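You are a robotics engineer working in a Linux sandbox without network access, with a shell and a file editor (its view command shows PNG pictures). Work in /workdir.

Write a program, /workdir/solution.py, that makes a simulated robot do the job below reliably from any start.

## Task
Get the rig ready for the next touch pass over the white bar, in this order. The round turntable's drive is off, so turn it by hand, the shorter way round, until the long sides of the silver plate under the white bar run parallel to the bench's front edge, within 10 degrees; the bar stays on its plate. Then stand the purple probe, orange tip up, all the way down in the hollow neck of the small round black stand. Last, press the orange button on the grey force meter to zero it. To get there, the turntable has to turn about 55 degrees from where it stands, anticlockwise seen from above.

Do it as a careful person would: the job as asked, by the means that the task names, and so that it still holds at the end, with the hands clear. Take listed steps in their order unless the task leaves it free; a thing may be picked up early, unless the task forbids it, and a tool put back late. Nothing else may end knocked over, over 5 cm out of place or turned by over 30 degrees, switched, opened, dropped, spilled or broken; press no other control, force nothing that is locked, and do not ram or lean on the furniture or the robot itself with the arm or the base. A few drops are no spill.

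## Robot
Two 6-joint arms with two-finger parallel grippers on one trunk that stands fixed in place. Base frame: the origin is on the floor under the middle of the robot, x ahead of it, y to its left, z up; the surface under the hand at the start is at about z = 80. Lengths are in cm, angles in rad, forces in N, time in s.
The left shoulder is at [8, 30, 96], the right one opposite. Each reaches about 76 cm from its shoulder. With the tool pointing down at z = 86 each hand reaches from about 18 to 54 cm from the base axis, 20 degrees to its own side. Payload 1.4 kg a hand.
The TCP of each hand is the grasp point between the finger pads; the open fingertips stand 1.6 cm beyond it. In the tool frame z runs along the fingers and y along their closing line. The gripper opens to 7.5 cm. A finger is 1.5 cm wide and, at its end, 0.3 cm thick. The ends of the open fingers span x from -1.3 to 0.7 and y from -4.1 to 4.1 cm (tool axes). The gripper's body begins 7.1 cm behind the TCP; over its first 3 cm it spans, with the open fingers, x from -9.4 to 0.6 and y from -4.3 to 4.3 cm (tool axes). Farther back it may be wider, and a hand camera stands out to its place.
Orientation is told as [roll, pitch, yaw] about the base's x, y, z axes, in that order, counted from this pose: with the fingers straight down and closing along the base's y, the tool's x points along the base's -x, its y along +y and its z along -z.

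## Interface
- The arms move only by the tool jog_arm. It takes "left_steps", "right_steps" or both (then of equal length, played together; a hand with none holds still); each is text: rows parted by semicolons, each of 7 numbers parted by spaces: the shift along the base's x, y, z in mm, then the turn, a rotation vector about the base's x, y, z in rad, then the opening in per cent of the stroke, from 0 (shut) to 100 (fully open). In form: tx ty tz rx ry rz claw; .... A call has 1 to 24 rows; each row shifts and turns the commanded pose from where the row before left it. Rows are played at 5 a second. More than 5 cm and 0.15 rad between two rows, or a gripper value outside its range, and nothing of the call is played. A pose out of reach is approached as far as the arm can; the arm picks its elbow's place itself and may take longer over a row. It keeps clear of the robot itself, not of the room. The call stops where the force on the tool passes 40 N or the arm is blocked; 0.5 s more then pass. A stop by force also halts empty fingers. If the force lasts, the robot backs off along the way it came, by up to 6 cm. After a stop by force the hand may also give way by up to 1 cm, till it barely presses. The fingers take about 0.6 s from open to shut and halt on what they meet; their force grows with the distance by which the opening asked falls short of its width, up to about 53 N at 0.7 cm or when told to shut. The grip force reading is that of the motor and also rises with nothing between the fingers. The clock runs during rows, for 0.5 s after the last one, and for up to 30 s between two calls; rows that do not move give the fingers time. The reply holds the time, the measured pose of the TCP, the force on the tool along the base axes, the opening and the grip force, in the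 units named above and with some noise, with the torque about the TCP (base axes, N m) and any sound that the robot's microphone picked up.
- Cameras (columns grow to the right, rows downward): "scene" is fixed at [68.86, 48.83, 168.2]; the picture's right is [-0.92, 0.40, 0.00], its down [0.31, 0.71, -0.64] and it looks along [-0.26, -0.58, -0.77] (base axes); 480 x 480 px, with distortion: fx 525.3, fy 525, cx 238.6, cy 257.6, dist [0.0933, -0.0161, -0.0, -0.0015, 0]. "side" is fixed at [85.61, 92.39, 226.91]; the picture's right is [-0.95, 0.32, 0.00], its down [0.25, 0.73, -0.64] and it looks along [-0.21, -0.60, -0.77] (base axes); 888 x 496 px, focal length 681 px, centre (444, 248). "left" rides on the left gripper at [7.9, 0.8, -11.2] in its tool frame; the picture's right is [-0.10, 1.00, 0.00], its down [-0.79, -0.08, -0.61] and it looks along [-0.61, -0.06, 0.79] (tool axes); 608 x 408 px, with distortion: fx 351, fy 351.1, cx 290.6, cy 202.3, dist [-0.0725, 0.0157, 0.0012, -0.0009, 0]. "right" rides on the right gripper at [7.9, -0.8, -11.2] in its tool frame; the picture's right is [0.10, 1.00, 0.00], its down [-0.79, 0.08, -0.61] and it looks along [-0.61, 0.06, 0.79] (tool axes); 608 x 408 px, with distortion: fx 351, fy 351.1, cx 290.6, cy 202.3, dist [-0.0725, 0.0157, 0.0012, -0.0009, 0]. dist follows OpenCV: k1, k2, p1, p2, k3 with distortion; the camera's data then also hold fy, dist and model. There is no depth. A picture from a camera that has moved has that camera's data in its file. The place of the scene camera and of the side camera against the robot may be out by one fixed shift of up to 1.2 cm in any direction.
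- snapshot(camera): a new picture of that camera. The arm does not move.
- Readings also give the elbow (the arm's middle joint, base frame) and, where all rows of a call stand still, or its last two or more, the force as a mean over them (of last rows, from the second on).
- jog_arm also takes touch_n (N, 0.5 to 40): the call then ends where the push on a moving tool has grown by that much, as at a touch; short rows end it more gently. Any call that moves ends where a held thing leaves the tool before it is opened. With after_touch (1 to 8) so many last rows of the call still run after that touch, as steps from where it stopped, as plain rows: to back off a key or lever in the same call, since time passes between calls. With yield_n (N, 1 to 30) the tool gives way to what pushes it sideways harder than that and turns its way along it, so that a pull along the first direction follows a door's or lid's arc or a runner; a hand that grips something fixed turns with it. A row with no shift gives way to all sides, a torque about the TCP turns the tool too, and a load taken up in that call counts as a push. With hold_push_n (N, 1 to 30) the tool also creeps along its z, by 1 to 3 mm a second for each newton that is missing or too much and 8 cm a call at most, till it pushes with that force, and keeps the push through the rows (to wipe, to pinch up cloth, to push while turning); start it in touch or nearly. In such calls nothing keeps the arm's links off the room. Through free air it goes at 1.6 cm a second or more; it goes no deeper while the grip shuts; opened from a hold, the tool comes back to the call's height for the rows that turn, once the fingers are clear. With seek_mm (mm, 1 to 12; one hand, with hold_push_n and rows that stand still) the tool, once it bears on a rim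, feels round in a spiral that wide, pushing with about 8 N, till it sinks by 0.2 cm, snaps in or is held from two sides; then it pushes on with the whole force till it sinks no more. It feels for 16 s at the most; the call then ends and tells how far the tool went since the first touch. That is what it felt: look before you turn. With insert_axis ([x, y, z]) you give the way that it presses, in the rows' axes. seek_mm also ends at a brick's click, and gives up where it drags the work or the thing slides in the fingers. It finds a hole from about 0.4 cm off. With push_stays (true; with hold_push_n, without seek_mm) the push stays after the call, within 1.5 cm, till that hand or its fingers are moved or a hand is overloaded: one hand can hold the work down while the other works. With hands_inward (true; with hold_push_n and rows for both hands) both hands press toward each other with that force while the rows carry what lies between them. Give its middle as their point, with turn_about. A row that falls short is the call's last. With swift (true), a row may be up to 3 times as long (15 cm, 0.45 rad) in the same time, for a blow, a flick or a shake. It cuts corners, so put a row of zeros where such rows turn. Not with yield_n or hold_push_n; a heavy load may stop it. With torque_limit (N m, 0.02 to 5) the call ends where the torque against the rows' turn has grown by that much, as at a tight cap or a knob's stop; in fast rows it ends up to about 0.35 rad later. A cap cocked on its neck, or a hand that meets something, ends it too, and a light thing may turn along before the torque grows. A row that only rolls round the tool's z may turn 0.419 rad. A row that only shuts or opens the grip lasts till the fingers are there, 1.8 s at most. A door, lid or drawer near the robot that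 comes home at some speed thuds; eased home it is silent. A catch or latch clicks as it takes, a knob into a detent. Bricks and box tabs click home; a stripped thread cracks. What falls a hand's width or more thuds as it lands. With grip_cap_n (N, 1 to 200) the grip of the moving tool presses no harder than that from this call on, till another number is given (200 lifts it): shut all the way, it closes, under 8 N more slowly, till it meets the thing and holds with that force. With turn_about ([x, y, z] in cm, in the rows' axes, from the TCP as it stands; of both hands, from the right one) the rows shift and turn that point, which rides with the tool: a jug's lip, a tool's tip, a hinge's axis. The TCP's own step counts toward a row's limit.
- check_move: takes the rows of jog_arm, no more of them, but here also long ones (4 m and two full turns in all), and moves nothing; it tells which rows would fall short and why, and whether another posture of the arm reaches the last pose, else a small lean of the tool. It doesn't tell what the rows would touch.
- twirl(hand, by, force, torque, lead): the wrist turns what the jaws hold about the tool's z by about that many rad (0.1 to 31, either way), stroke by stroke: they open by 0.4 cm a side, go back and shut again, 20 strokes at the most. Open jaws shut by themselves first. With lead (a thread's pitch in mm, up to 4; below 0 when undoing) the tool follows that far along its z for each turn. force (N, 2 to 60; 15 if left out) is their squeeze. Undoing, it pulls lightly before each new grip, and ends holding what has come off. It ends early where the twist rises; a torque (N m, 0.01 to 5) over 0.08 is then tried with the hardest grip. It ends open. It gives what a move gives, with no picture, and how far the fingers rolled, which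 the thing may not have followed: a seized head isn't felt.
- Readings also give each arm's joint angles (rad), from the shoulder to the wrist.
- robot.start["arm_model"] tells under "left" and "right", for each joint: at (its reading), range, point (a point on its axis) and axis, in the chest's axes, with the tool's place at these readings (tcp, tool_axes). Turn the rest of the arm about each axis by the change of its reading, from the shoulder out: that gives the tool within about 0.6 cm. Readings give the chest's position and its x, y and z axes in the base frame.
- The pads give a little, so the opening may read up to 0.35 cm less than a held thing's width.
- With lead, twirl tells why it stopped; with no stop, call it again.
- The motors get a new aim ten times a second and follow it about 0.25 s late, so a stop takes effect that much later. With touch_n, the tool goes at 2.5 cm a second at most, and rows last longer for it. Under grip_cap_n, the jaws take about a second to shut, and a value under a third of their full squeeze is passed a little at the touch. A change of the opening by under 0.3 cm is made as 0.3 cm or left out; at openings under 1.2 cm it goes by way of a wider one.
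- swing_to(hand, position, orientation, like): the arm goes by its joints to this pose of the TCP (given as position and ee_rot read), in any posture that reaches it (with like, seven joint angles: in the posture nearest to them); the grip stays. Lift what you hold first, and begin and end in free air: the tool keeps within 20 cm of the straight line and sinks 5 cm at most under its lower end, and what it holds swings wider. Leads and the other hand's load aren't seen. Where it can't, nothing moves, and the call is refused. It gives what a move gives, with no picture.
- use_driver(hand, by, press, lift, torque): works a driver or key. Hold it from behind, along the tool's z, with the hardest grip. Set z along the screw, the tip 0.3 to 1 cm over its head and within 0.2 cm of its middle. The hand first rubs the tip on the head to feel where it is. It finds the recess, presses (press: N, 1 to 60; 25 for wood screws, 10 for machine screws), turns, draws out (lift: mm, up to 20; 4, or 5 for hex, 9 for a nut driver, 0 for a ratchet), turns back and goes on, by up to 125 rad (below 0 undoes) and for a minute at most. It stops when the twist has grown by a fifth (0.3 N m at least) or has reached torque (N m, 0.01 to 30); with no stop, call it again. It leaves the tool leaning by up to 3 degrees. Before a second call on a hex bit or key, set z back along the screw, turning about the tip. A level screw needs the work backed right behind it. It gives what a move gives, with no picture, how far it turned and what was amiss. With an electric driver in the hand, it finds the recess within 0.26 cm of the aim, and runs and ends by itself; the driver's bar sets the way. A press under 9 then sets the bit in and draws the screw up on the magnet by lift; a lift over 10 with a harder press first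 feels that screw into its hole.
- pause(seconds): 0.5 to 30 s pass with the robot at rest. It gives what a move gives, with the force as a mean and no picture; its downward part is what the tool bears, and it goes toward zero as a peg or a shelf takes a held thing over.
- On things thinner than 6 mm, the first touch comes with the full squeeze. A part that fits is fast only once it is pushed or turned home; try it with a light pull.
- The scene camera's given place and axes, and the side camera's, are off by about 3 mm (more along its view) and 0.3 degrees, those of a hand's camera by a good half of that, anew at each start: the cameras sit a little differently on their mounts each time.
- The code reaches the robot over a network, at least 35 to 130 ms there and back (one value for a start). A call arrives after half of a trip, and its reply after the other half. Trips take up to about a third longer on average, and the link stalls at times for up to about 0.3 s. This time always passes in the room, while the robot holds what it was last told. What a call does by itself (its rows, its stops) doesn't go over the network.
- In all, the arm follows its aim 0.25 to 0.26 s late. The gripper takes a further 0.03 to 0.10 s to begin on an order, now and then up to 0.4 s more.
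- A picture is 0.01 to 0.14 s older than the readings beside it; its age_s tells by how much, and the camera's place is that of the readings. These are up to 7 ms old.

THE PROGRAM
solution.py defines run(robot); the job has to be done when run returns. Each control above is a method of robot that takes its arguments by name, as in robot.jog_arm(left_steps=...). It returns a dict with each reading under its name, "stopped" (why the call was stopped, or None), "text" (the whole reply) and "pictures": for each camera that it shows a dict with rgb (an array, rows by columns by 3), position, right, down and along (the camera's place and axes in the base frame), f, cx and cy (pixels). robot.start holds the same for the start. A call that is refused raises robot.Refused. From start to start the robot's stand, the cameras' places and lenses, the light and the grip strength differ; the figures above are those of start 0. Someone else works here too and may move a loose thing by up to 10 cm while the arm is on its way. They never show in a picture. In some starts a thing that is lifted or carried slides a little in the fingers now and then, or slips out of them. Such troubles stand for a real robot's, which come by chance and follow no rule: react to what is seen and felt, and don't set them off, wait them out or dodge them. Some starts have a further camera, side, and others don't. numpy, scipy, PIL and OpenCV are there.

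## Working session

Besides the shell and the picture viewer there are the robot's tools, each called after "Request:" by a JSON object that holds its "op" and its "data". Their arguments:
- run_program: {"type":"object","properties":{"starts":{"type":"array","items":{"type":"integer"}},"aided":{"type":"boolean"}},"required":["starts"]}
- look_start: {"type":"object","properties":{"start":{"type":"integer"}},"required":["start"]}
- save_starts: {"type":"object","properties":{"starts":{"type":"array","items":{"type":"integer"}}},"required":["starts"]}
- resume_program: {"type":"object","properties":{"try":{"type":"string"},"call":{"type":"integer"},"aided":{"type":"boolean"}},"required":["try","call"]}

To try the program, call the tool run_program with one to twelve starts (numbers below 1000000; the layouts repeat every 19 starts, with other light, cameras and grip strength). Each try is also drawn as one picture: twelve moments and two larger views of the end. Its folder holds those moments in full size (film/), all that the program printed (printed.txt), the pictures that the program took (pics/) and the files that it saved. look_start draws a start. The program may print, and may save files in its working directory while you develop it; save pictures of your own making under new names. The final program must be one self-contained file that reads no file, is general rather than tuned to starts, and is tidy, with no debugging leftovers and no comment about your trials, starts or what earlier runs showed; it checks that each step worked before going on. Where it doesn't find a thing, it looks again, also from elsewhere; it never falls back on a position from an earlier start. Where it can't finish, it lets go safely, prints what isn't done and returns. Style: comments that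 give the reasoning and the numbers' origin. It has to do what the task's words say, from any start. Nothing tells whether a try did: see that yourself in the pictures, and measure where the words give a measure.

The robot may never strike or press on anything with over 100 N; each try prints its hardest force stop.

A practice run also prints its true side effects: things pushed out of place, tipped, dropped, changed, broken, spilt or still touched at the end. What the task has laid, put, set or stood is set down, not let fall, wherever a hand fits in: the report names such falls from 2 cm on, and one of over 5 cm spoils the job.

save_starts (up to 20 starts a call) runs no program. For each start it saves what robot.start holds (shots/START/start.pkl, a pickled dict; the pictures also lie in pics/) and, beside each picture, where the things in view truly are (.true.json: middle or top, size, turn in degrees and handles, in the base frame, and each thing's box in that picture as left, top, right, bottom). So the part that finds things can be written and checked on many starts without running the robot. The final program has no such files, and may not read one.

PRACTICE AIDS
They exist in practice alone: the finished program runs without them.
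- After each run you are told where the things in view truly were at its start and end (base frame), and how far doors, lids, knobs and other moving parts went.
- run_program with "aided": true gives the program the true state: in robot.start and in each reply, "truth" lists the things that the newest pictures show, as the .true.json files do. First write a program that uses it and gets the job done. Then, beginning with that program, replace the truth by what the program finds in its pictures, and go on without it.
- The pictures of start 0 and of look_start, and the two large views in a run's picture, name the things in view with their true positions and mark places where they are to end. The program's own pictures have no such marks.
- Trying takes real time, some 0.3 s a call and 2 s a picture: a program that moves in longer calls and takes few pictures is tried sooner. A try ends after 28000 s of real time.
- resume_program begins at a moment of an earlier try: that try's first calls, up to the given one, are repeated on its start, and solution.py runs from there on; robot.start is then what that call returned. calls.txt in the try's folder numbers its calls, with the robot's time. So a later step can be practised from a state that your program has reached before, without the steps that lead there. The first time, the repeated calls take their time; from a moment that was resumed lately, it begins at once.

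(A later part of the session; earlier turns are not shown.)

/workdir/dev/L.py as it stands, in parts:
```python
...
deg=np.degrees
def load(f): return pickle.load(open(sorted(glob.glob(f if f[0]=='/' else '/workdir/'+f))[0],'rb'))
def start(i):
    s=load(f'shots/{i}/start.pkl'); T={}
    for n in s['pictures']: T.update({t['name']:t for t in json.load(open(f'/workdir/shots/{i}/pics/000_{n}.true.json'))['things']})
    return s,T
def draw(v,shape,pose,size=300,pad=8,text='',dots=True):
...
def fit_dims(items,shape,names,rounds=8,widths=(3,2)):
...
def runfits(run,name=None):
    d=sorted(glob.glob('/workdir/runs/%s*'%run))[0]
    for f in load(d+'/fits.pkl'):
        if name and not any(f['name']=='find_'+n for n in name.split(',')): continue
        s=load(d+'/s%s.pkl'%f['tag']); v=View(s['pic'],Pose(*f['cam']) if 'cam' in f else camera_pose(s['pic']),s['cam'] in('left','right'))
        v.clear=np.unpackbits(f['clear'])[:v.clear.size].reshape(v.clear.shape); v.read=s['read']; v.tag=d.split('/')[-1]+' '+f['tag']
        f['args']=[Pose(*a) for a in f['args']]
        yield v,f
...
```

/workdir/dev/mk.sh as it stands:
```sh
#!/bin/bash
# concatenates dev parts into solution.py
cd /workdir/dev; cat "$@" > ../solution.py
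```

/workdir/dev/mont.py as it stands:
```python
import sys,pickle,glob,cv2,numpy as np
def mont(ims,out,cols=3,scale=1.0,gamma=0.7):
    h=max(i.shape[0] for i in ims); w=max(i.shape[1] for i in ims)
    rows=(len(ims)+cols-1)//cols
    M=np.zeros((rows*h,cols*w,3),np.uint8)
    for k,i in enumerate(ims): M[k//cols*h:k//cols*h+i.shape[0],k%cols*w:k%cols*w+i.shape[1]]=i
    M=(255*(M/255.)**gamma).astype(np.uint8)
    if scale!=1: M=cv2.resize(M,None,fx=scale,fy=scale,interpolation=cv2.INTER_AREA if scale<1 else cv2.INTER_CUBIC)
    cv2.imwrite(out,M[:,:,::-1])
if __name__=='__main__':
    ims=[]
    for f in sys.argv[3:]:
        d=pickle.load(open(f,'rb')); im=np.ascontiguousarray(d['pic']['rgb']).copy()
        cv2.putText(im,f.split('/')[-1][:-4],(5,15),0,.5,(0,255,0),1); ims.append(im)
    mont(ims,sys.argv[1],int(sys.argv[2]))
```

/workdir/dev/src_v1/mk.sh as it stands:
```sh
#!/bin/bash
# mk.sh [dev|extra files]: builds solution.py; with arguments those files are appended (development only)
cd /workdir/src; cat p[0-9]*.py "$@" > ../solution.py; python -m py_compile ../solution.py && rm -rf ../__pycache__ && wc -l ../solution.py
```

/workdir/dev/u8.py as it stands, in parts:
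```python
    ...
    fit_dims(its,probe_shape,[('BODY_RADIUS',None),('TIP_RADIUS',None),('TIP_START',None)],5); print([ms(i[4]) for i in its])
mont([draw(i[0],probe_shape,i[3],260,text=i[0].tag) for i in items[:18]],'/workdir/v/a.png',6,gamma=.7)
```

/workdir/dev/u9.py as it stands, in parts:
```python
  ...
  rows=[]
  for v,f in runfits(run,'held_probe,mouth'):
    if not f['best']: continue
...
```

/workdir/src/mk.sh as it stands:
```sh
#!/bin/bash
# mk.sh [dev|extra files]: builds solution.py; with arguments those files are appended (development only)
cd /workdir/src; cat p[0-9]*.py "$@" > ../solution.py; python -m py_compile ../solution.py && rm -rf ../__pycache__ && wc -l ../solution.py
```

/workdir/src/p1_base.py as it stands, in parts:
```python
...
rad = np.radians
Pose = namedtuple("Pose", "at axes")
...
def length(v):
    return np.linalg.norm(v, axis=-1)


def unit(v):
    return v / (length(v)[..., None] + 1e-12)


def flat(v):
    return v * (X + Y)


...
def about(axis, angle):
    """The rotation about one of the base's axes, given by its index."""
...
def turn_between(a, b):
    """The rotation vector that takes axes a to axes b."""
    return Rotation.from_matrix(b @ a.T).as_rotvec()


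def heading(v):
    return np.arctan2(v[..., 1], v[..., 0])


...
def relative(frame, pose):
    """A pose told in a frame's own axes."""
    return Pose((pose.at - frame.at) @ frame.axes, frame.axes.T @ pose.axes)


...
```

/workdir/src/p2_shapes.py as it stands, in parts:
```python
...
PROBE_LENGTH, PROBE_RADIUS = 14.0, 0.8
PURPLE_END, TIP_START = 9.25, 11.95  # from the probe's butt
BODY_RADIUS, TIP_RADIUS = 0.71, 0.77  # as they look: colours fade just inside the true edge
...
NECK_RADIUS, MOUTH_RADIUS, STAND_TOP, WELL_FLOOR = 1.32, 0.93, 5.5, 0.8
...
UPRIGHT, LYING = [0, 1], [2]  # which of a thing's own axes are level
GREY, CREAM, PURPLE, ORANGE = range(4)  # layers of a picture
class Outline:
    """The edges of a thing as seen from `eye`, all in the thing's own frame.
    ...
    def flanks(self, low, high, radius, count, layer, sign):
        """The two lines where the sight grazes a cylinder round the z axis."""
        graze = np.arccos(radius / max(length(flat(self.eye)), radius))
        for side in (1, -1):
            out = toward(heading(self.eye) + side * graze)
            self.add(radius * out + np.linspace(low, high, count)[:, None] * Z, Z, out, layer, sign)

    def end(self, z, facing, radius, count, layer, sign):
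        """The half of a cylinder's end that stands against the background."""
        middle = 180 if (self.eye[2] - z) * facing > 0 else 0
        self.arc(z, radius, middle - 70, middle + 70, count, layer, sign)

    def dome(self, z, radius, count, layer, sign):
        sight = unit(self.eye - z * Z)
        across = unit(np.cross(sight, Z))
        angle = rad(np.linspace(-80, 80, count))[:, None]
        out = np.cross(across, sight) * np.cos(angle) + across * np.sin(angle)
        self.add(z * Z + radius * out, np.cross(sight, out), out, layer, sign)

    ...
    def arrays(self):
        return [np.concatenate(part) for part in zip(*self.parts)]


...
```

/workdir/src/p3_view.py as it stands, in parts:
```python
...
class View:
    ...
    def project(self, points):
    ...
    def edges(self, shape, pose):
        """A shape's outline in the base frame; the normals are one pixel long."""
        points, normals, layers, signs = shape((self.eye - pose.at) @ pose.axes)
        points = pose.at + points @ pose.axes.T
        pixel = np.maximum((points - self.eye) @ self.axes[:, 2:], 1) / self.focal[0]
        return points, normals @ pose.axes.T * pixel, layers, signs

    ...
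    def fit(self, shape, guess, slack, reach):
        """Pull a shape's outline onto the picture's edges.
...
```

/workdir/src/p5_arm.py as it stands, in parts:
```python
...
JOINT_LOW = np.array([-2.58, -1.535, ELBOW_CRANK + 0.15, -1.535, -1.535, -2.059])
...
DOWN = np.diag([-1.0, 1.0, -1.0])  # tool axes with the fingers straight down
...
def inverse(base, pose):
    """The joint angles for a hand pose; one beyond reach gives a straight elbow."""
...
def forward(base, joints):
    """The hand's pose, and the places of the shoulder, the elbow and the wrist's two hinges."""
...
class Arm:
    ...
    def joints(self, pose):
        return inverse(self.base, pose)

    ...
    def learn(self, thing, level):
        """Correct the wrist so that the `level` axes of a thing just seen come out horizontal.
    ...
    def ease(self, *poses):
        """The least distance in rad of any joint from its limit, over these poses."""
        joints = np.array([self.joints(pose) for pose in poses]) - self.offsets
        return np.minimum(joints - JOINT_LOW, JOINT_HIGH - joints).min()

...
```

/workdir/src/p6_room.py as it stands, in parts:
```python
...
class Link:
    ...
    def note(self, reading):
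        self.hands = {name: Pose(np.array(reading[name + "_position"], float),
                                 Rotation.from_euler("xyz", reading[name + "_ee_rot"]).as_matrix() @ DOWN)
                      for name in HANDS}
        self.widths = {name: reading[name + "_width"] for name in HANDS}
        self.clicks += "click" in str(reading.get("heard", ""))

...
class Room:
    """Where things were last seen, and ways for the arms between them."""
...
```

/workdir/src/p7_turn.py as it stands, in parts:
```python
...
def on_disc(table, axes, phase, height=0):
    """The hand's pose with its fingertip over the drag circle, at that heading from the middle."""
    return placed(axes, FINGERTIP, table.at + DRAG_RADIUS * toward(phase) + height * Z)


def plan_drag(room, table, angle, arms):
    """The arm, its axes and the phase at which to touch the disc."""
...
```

View /workdir/runs/017_start2/film.png

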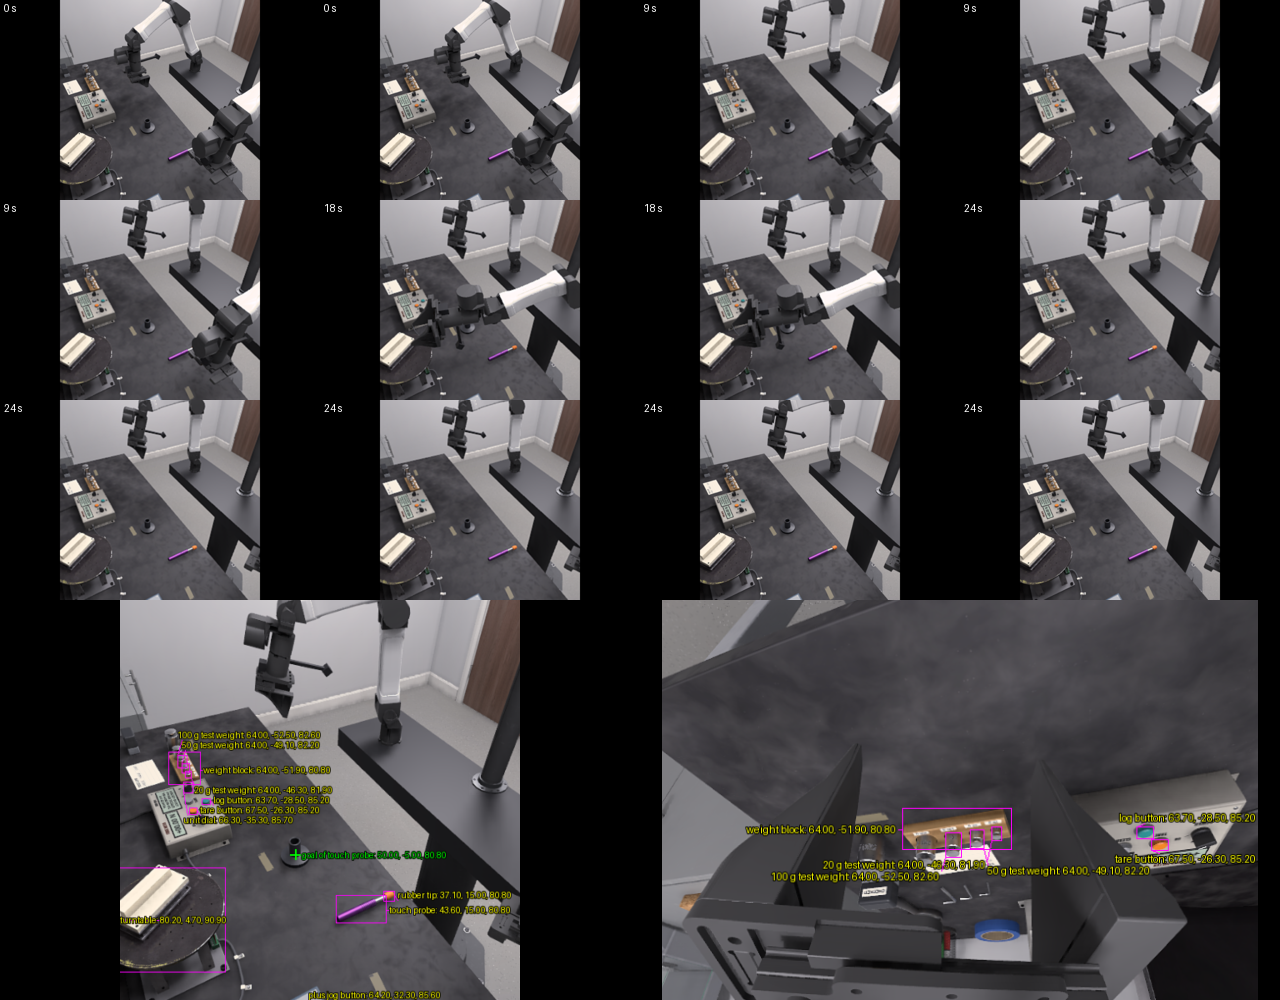

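```bash
cd /workdir/dev; cat > u10.py <<'E'
from L import *
for run,i,off,tab in (('017_start2',2,[-8.1,-2,-2.3],[80.27,3.84,91.18]),('017_start0',0,[3.8,1,1.4],[80.69,-.02,91.13])):
    class R: start=start(i)[0]
    room=Room(R); arm=room.arms[0]
    arm.offsets[3:]=rad(off); arm.learn(Pose(np.zeros(3),np.eye(3)),UPRIGHT)
    room.table=table=Pose(np.array(tab),about(2,rad(35.2))); room.stand=None
    _,axes,st=plan_drag(room,table,rad(54.8),[arm]); print(run,'lean',deg(np.arccos(-axes[2,2])),deg(st),arm.base)
    for h in (7,4,0,-1):
        p=on_disc(table,axes,st,h); j=arm.joints(p)-arm.offsets; print(h,p.at,j,arm.ease(p),forward(arm.told_base,j)[0].at)
    s=load(f'runs/{run}/s003_left.pkl'); r=s['read']; room.link.note(r); print('now',arm.joints(arm.pose)-arm.offsets,r['left_joint angles'],JOINT_LOW)
E
python u10.py
```

```text
017_start2 lean 80.0 125.2 [ 2.56 30.74 96.33]
7 [74.51 10.53 99.1 ] [-0.26  1.21  0.52  0.16 -0.04  0.05] 0.1258832032184215 [76.8  10.88 95.63]
4 [74.51 10.53 96.1 ] [-0.26  1.21  0.65  0.03 -0.04  0.05] 0.25748744608670815 [76.8  10.88 92.63]
0 [74.51 10.53 92.1 ] [-0.26  1.24  0.73 -0.09 -0.04  0.05] 0.3441141810786019 [76.8  10.88 88.63]
-1 [74.51 10.53 91.1 ] [-0.26  1.26  0.75 -0.12 -0.04  0.05] 0.35595750879414945 [76.8  10.88 87.63]
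now [-0.33  0.83  0.7   0.72 -0.01  0.  ] [0.333, 0.829, 0.0, 0.705, 0.719, 1.567, -0.003] [-2.58 -1.53  0.39 -1.53 -1.53 -2.06]
017_start0 lean 75.0 120.2 [ 7.59 29.61 95.67]
7 [75.59  7.07 99.17] [-0.3   1.01  0.8  -0.04 -0.1  -0.  ] 0.4080662123601544 [ 74.47   6.9  100.99]
4 [75.59  7.07 96.17] [-0.3   1.02  0.9  -0.15 -0.1  -0.  ] 0.5066292416804682 [74.47  6.9  97.99]
0 [75.59  7.07 92.17] [-0.3   1.06  0.98 -0.28 -0.1  -0.  ] 0.5905319983620658 [74.47  6.9  93.99]
-1 [75.59  7.07 91.17] [-0.3   1.08  1.   -0.31 -0.1  -0.  ] 0.6048449229893023 [74.47  6.9  92.99]
now [-0.39  0.74  0.97  0.47  0.   -0.  ] [0.393, 0.742, 0.0, 0.969, 0.473, 1.573, 0.002] [-2.58 -1.53  0.39 -1.53 -1.53 -2.06]
```

```bash
cd /workdir/src; cat > x/e4.py <<'E'
def run(robot):
    np.set_printoptions(precision=2, suppress=True, linewidth=200)
    r = robot.start; base = np.array([6, 30, 96.])
    def pose(r): return Pose(np.array(r['left_position']), Rotation.from_euler('xyz', r['left_ee_rot']).as_matrix() @ DOWN)
    cmd = pose(r); q = inverse(base, cmd)
    def go(q1, n):
        nonlocal cmd, q
        P = [forward(base, q + (q1 - q) * s)[0] for s in np.linspace(0, 1, n + 1)]
        rows = ';'.join(' '.join('%.4f' % v for v in (*10 * (b.at - a.at), *turn_between(a.axes, b.axes), 100)) for a, b in zip(P, P[1:]))
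        c = robot.check_move(left_steps=rows)['text']
        r = robot.jog_arm(left_steps=rows); q = q1; cmd = P[-1]
        j = r['left_joint angles']
        print('cmd', q1, 'lag', inverse(base, pose(r)) - q1, pose(r).at - cmd.at, r['left_contact_force'], r['stopped'], c[:90] if 'short' in c else '')
        if r['stopped']: cmd = pose(r); q = inverse(base, cmd)
    go(np.array([-.3, .7, 1.0, .3, 0, 0]), 20)
    for e in (.8, .7, .6, .55, .5, .45, .4, .35):
        go(np.array([-.26, 1.35 - e / 2, e, .38 - e / 2, 0, 0]), 12 if e == .8 else 3)
    go(np.array([-.3, .7, 1.0, .3, 0, 0]), 12)
E
./mk.sh x/e4.py
```

```text
1357 ../solution.py
```

Request:
{"op": "run_program", "data": {"starts": [2]}}

```text
start 2: the program ran to its end; ended at 21 s after 20 calls; force stops 0; side effects: none; picture: runs/018_start2/film.png
truly, at the start (base frame, cm): turntable middle [80.2, 4.7, 90.9], turned to 35.0 degrees (shut 0.0, open 90.0); touch probe middle [43.6, 15.0, 80.8], turned -90.0 degrees; probe stand well top [50.0, -5.0, 80.8], turned -90.0 degrees; tare button middle [67.5, -26.3, 85.2], slid to -0.0 (shut 0.0, open 0.4); rubber tip middle [37.1, 15.0, 80.8], turned -90.0 degrees; log button middle [63.7, -28.5, 85.2], slid to -0.0 (shut 0.0, open 0.4); plus jog button middle [64.2, 32.3, 85.6], slid to -0.0 (shut 0.0, open 0.4); minus jog button middle [64.2, 36.3, 85.6], slid to -0.0 (shut 0.0, open 0.4); sweep button middle [64.2, 40.7, 85.6], slid to -0.0 (shut 0.0, open 0.4); unit dial middle [66.3, -35.3, 85.7], turned to -40.0 degrees (shut -40.0, open 40.0); clear button middle [67.5, -30.7, 85.2], slid to -0.0 (shut 0.0, open 0.4); meter switch middle [66.3, -21.7, 85.7], turned to 60.0 degrees (shut 0.0, open 60.0); probe stand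 middle [50.0, -5.0, 82.7], turned -90.0 degrees; home button middle [64.2, 44.7, 85.6], slid to -0.0 (shut 0.0, open 0.4); stop knob middle [69.3, 29.9, 87.9], slid to 0.0 (shut 0.0, open 0.8); 20 g test weight middle [64.0, -46.3, 81.9], turned -90.0 degrees
truly, at the end (base frame, cm): turntable middle [80.2, 4.7, 90.9], turned to 35.0 degrees (shut 0.0, open 90.0); touch probe middle [43.6, 15.0, 80.8], turned -90.0 degrees; probe stand well top [50.0, -5.0, 80.8], turned -90.0 degrees; tare button middle [67.5, -26.3, 85.2], slid to -0.0 (shut 0.0, open 0.4); stop knob middle [69.3, 29.9, 87.9], slid to 0.0 (shut 0.0, open 0.8); plus jog button middle [64.2, 32.3, 85.6], slid to -0.0 (shut 0.0, open 0.4); probe stand middle [50.0, -5.0, 82.7], turned -90.0 degrees; rubber tip middle [37.1, 15.0, 80.8], turned -90.0 degrees; log button middle [63.7, -28.5, 85.2], slid to -0.0 (shut 0.0, open 0.4); minus jog button middle [64.2, 36.3, 85.6], slid to -0.0 (shut 0.0, open 0.4); force plate middle [81.3, 3.2, 93.7], slid to -0.0 (shut 0.0, open 0.0); white bar middle [81.3, 3.2, 95.0], turned -145.0 degrees; unit dial middle [66.3, -35.3, 85.7], turned to -40.0 degrees (shut -40.0, open 40.0); angle dial middle [73.1, 35.7, 86.1], turned to 120.0 degrees (shut -120.0, open 120.0); clear button middle [67.5, -30.7, 85.2], slid to -0.0 (shut 0.0, open 0.4); meter switch middle [66.3, -21.7, 85.7], turned to 60.0 degrees (shut 0.0, open 60.0)
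truly, parts that move: turntable turns from 0 (shut) to 90 (open) degrees: 35 at the start, 35 to 35 on the way, 35 at the end; tare button slides from 0 (shut) to 4 (open) mm: -0 at the start, -0 to -0 on the way, -0 at the end; log button slides from 0 (shut) to 4 (open) mm: -0 at the start, -0 to -0 on the way, -0 at the end; plus jog button slides from 0 (shut) to 4 (open) mm: -0 at the start, -0 to -0 on the way, -0 at the end; minus jog button slides from 0 (shut) to 4 (open) mm: -0 at the start, -0 to -0 on the way, -0 at the end; sweep button slides from 0 (shut) to 4 (open) mm: -0 at the start, -0 to -0 on the way, -0 at the end; unit dial turns from -40 (shut) to 40 (open) degrees: -40 at the start, -40 to -40 on the way, -40 at the end; clear button slides from 0 (shut) to 4 (open) mm: -0 at the start, -0 to -0 on the way, -0 at the end
cmd [-0.3  0.7  1.   0.3  0.   0. ] lag [ 0.01 -0.01  0.01  0.01 -0.01  0.  ] [-0.25  0.35  0.03] [3.1, -0.7, 0.3] None 
cmd [-0.26  0.95  0.8  -0.02  0.    0.  ] lag [-0.   -0.02  0.02  0.01 -0.   -0.  ] [-0.34 -0.02  0.12] [-9.1, 1.8, -2.5] None 
cmd [-0.26  1.    0.7   0.03  0.    0.  ] lag [-0.   -0.02  0.02 -0.01 -0.   -0.  ] [-0.26 -0.06  0.58] [-2.4, 0.8, 0.1] None 
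cmd [-0.26  1.05  0.6   0.08  0.    0.  ] lag [-0.   -0.01  0.01  0.01 -0.   -0.  ] [-0.16 -0.09 -0.01] [-0.5, -0.7, 0.6] None 
cmd [-0.26  1.08  0.55  0.1   0.    0.  ] lag [-0.    0.01 -0.01  0.01 -0.   -0.  ] [ 0.   -0.21 -0.46] [13.6, -3.8, 2.2] None 
cmd [-0.26  1.1   0.5   0.13  0.    0.  ] lag [-0.    0.02 -0.01  0.01 -0.   -0.  ] [ 0.06 -0.16 -1.68] [13.7, -4.2, 0.9] None 
cmd [-0.26  1.12  0.45  0.15  0.    0.  ] lag [-0.    0.04 -0.01  0.04 -0.   -0.  ] [-0.   -0.11 -3.44] [12.8, -3.6, 0.7] None 
cmd [-0.26  1.15  0.4   0.18  0.    0.  ] lag [-0.    0.04 -0.01  0.02 -0.   -0.  ] [ 0.07 -0.19 -2.74] [11.1, -3.0, -0.2] None 
cmd [-0.26  1.18  0.35  0.21  0.    0.  ] lag [-0.    0.05 -0.09  0.06 -0.   -0.  ] [-0.01 -0.19 -1.  ] [-4.1, 0.8, 1.3] stopped in row 3 (left hand): the arm was blocked; the commanded pose is now the measured one 
cmd [-0.3  0.7  1.   0.3  0.   0. ] lag [ 0.01 -0.03  0.07 -0.07 -0.01  0.  ] [0.08 0.32 0.12] [-12.4, 3.9, -4.6] stopped in row 12 (left hand): the arm was blocked; the commanded pose is now the measured one
```

```bash
cd /workdir/dev; python - <<'E'
from L import *
ims=[]
for run,tag in (('017_start9','057'),('017_start3','062'),('017_start0','092')):
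    fs=[(v,f) for v,f in runfits(run,'held_probe,mouth') if f['tag'].startswith(tag)]
    v,f=fs[0]; pr=Pose(*f['best'][1]); st=Pose(*fs[1][1]['best'][1])
    ims.append(draw(v,probe_shape,pr,500,text=run))
    c=v.project(pr.at); k=0.16; o=c-k*250+[0,8]
    im=cv2.warpAffine(np.clip(v.rgb,0,255).astype(np.uint8),np.array([[k,0,o[0]],[0,k,o[1]]]),(500,500),flags=cv2.WARP_INVERSE_MAP|cv2.INTER_CUBIC)
    for sh,p,col in ((probe_shape,pr,(0,255,0)),(stand_shape,st,(255,255,0))):
        for q in (v.project(v.edges(sh,p)[0])-o)/k: cv2.circle(im,tuple(np.round(q).astype(int)),1,col,-1)
    ims.append(im)
mont(ims[::2]+ims[1::2],'/workdir/v/a.png',3,gamma=.6)
E
```

```text
(no output)
```

View /workdir/v/a.png

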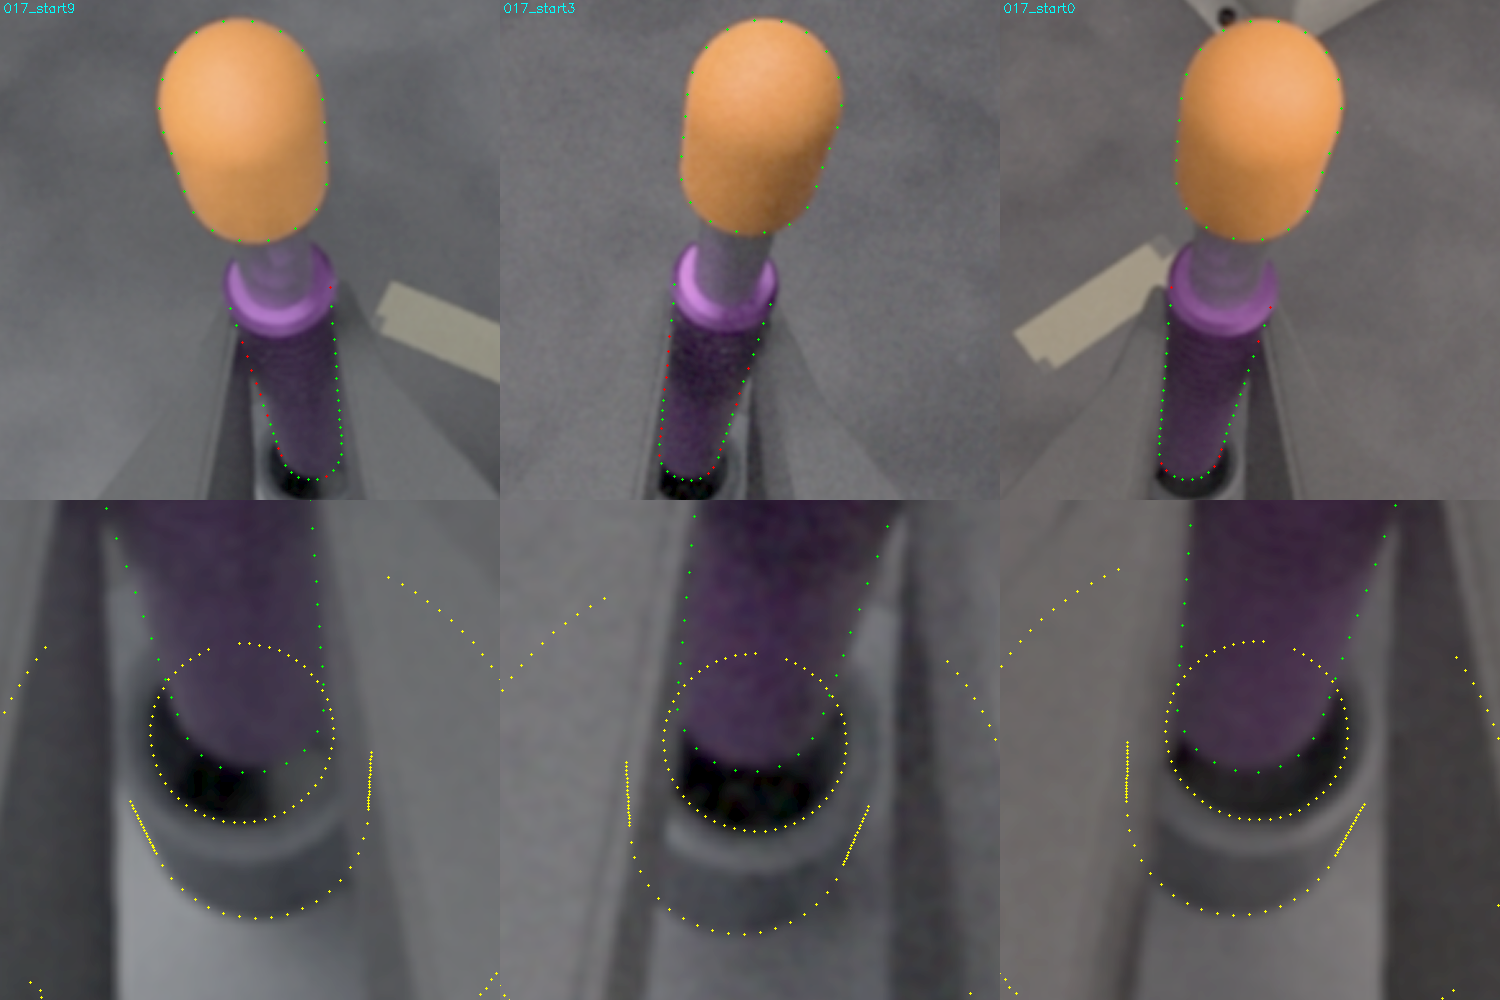

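```bash
cd /workdir/dev; cat > u11.py <<'E'
from L import *
def truth(read):
    t={x['name']:x for x in read['truth']}
    if not all(k in t for k in ('touch probe','rubber tip','probe stand')): return None
    c=np.array(t['touch probe']['centre']); d=unit(np.array(t['rubber tip']['centre'])-c)
    return c-6.4*d,d,np.array(t['probe stand']['centre'])
F_=0
def probe2(eye):
    shape = Outline(eye)
    shape.flanks(0.6, PURPLE_END - 0.9, BODY_RADIUS, 14, PURPLE, -1)
    shape.end(F_*(1-length(flat(unit(eye)))), -1, BODY_RADIUS, 9, PURPLE, -1)
    shape.end(TIP_START, -1, TIP_RADIUS, 7, ORANGE, -1)
    shape.flanks(TIP_START + 0.2, PROBE_LENGTH - TIP_RADIUS, TIP_RADIUS, 4, ORANGE, -1)
    shape.dome(PROBE_LENGTH - TIP_RADIUS, TIP_RADIUS, 9, ORANGE, -1)
    return shape.arrays()
D={}
for run in sys.argv[1].split(','):
  for v,f in runfits(run,'held_probe,mouth'):
    if not f['best']: continue
    if f['name']=='find_held_probe': pv,pr,hand=v,Pose(*f['best'][1]),f['args'][0]; continue
    T=truth(v.read)
    if T and len(D.setdefault(run,[]))<20: D[run].append((pv,pr,hand,v,Pose(*f['best'][1]),T))
def test(name):
  for run,items in D.items():
    rows=[]
    for pv,pr,hand,v,st,T in items:
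        m=pv.fit(probe2,pr,[1,1,1,.1,.1,.1],.2); pr=m.pose; F=about(2,heading(hand.axes[:,2]))
        m2=v.fit(stand_shape,st,[0.5, 0.5, 0.2, rad(0.5), rad(0.5), rad(0.5)],.1); st=m2.pose
        est=(pr.at-st.at-STAND_TOP*st.axes[:,2])@F; tr=(T[0]-np.r_[T[2][:2],85.5])@F
        rows.append(np.r_[est-tr,deg((pr.axes[:,2]-T[1])@F)[:2],relative(hand,pr).at[1],m.hits,m2.hits])
    print(name,run,np.mean(rows,0),np.std(rows,0)[:2])
for F_ in (0,.3,.5): test('f%.1f'%F_)
F_=.3
items=[[pv,pr,[1,1,1,.1,.1,.1]] for r in D.values() for pv,pr,*_ in r[:6]]
fit_dims(items,probe2,[('BODY_RADIUS',None),('TIP_RADIUS',None),('TIP_START',None)]); test('dims')
items=[[v,st,[0.5, 0.5, 0.2, rad(0.5), rad(0.5), rad(0.5)]] for r in D.values() for _,_,_,v,st,_ in r[:6]]
fit_dims(items,stand_shape,[('MOUTH_RADIUS',None),('NECK_RADIUS',None),('NECK_FOOT',None)]); test('sdims')
E
python u11.py 017_start0,017_start3,017_start9
```

```text
f0.0 017_start0 [-0.12  0.05  0.2   0.4   0.15  0.03 53.67 58.67] [0.1  0.05]
f0.0 017_start3 [-0.14  0.05  0.37 -0.4   0.4   0.07 48.57 58.21] [0.25 0.08]
f0.0 017_start9 [-0.13  0.01  0.2  -0.06 -0.33 -0.06 53.25 68.85] [0.05 0.06]
f0.3 017_start0 [-0.17  0.06  0.2   0.63  0.13  0.03 53.33 58.67] [0.1  0.05]
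f0.3 017_start3 [-0.19  0.06  0.36 -0.16  0.39  0.07 48.21 58.21] [0.25 0.08]
f0.3 017_start9 [-0.17  0.    0.19  0.18 -0.32 -0.05 52.85 68.85] [0.05 0.06]
f0.5 017_start0 [-0.21  0.06  0.19  0.8   0.12  0.02 53.83 58.67] [0.1  0.04]
f0.5 017_start3 [-0.22  0.06  0.36 -0.    0.39  0.07 48.07 58.21] [0.26 0.08]
f0.5 017_start9 [-0.21  0.    0.19  0.35 -0.32 -0.05 52.45 68.85] [0.06 0.07]
[('BODY_RADIUS', None, 0.71), ('TIP_RADIUS', None, 0.77), ('TIP_START', None, 11.95)]
dims 017_start0 [-0.17  0.06  0.2   0.63  0.13  0.03 53.33 58.67] [0.1  0.05]
dims 017_start3 [-0.19  0.06  0.36 -0.16  0.39  0.07 48.21 58.21] [0.25 0.08]
dims 017_start9 [-0.17  0.    0.19  0.18 -0.32 -0.05 52.85 68.85] [0.05 0.06]
[('MOUTH_RADIUS', None, 0.94), ('NECK_RADIUS', None, 1.33), ('NECK_FOOT', None, 1.36)]
sdims 017_start0 [-0.18  0.05  0.15  0.63  0.13  0.03 53.33 57.83] [0.1  0.04]
sdims 017_start3 [-0.2   0.05  0.32 -0.16  0.39  0.07 48.21 58.57] [0.26 0.08]
sdims 017_start9 [-0.18  0.01  0.15  0.18 -0.32 -0.05 52.85 69.  ] [0.05 0.06]
```

```bash
cd /workdir/dev; python - <<'E'
import sys; sys.argv=['','017_start0,017_start3,017_start9']
src=open('u11.py').read().split("for F_ in")[0]; exec(src)
for F_,TIP_RADIUS in ((0,.785),(0,.8),(.2,.8)):
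    items=[[pv,pr,[1,1,1,.1,.1,.1]] for r in D.values() for pv,pr,*_ in r[:4]]
    fit_dims(items,probe2,[('BODY_RADIUS',None),('TIP_START',None)]); test('f%.1f tip%.3f'%(F_,TIP_RADIUS))
E
```

```text
[('BODY_RADIUS', None, 0.71), ('TIP_START', None, 11.95)]
f0.0 tip0.785 017_start0 [-0.1   0.05  0.08  0.72  0.09  0.03 54.17 58.67] [0.11 0.04]
f0.0 tip0.785 017_start3 [-0.13  0.05  0.24  0.06  0.34  0.07 48.5  58.21] [0.21 0.08]
f0.0 tip0.785 017_start9 [-0.1   0.01  0.08  0.28 -0.28 -0.06 52.3  68.85] [0.05 0.06]
[('BODY_RADIUS', None, 0.71), ('TIP_START', None, 11.95)]
f0.0 tip0.800 017_start0 [-0.08  0.05 -0.05  1.1   0.02  0.03 51.67 58.67] [0.1  0.04]
f0.0 tip0.800 017_start3 [-0.1   0.05  0.1   0.45  0.29  0.08 47.64 58.21] [0.21 0.08]
f0.0 tip0.800 017_start9 [-0.08  0.01 -0.05  0.66 -0.22 -0.06 50.2  68.85] [0.05 0.06]
[('BODY_RADIUS', None, 0.71), ('TIP_START', None, 11.95)]
f0.2 tip0.800 017_start0 [-0.11  0.06 -0.05  1.24  0.01  0.03 52.   58.67] [0.1  0.04]
f0.2 tip0.800 017_start3 [-0.14  0.06  0.1   0.61  0.26  0.07 47.5  58.21] [0.21 0.08]
f0.2 tip0.800 017_start9 [-0.11  0.01 -0.05  0.81 -0.21 -0.06 50.35 68.85] [0.05 0.06]
```

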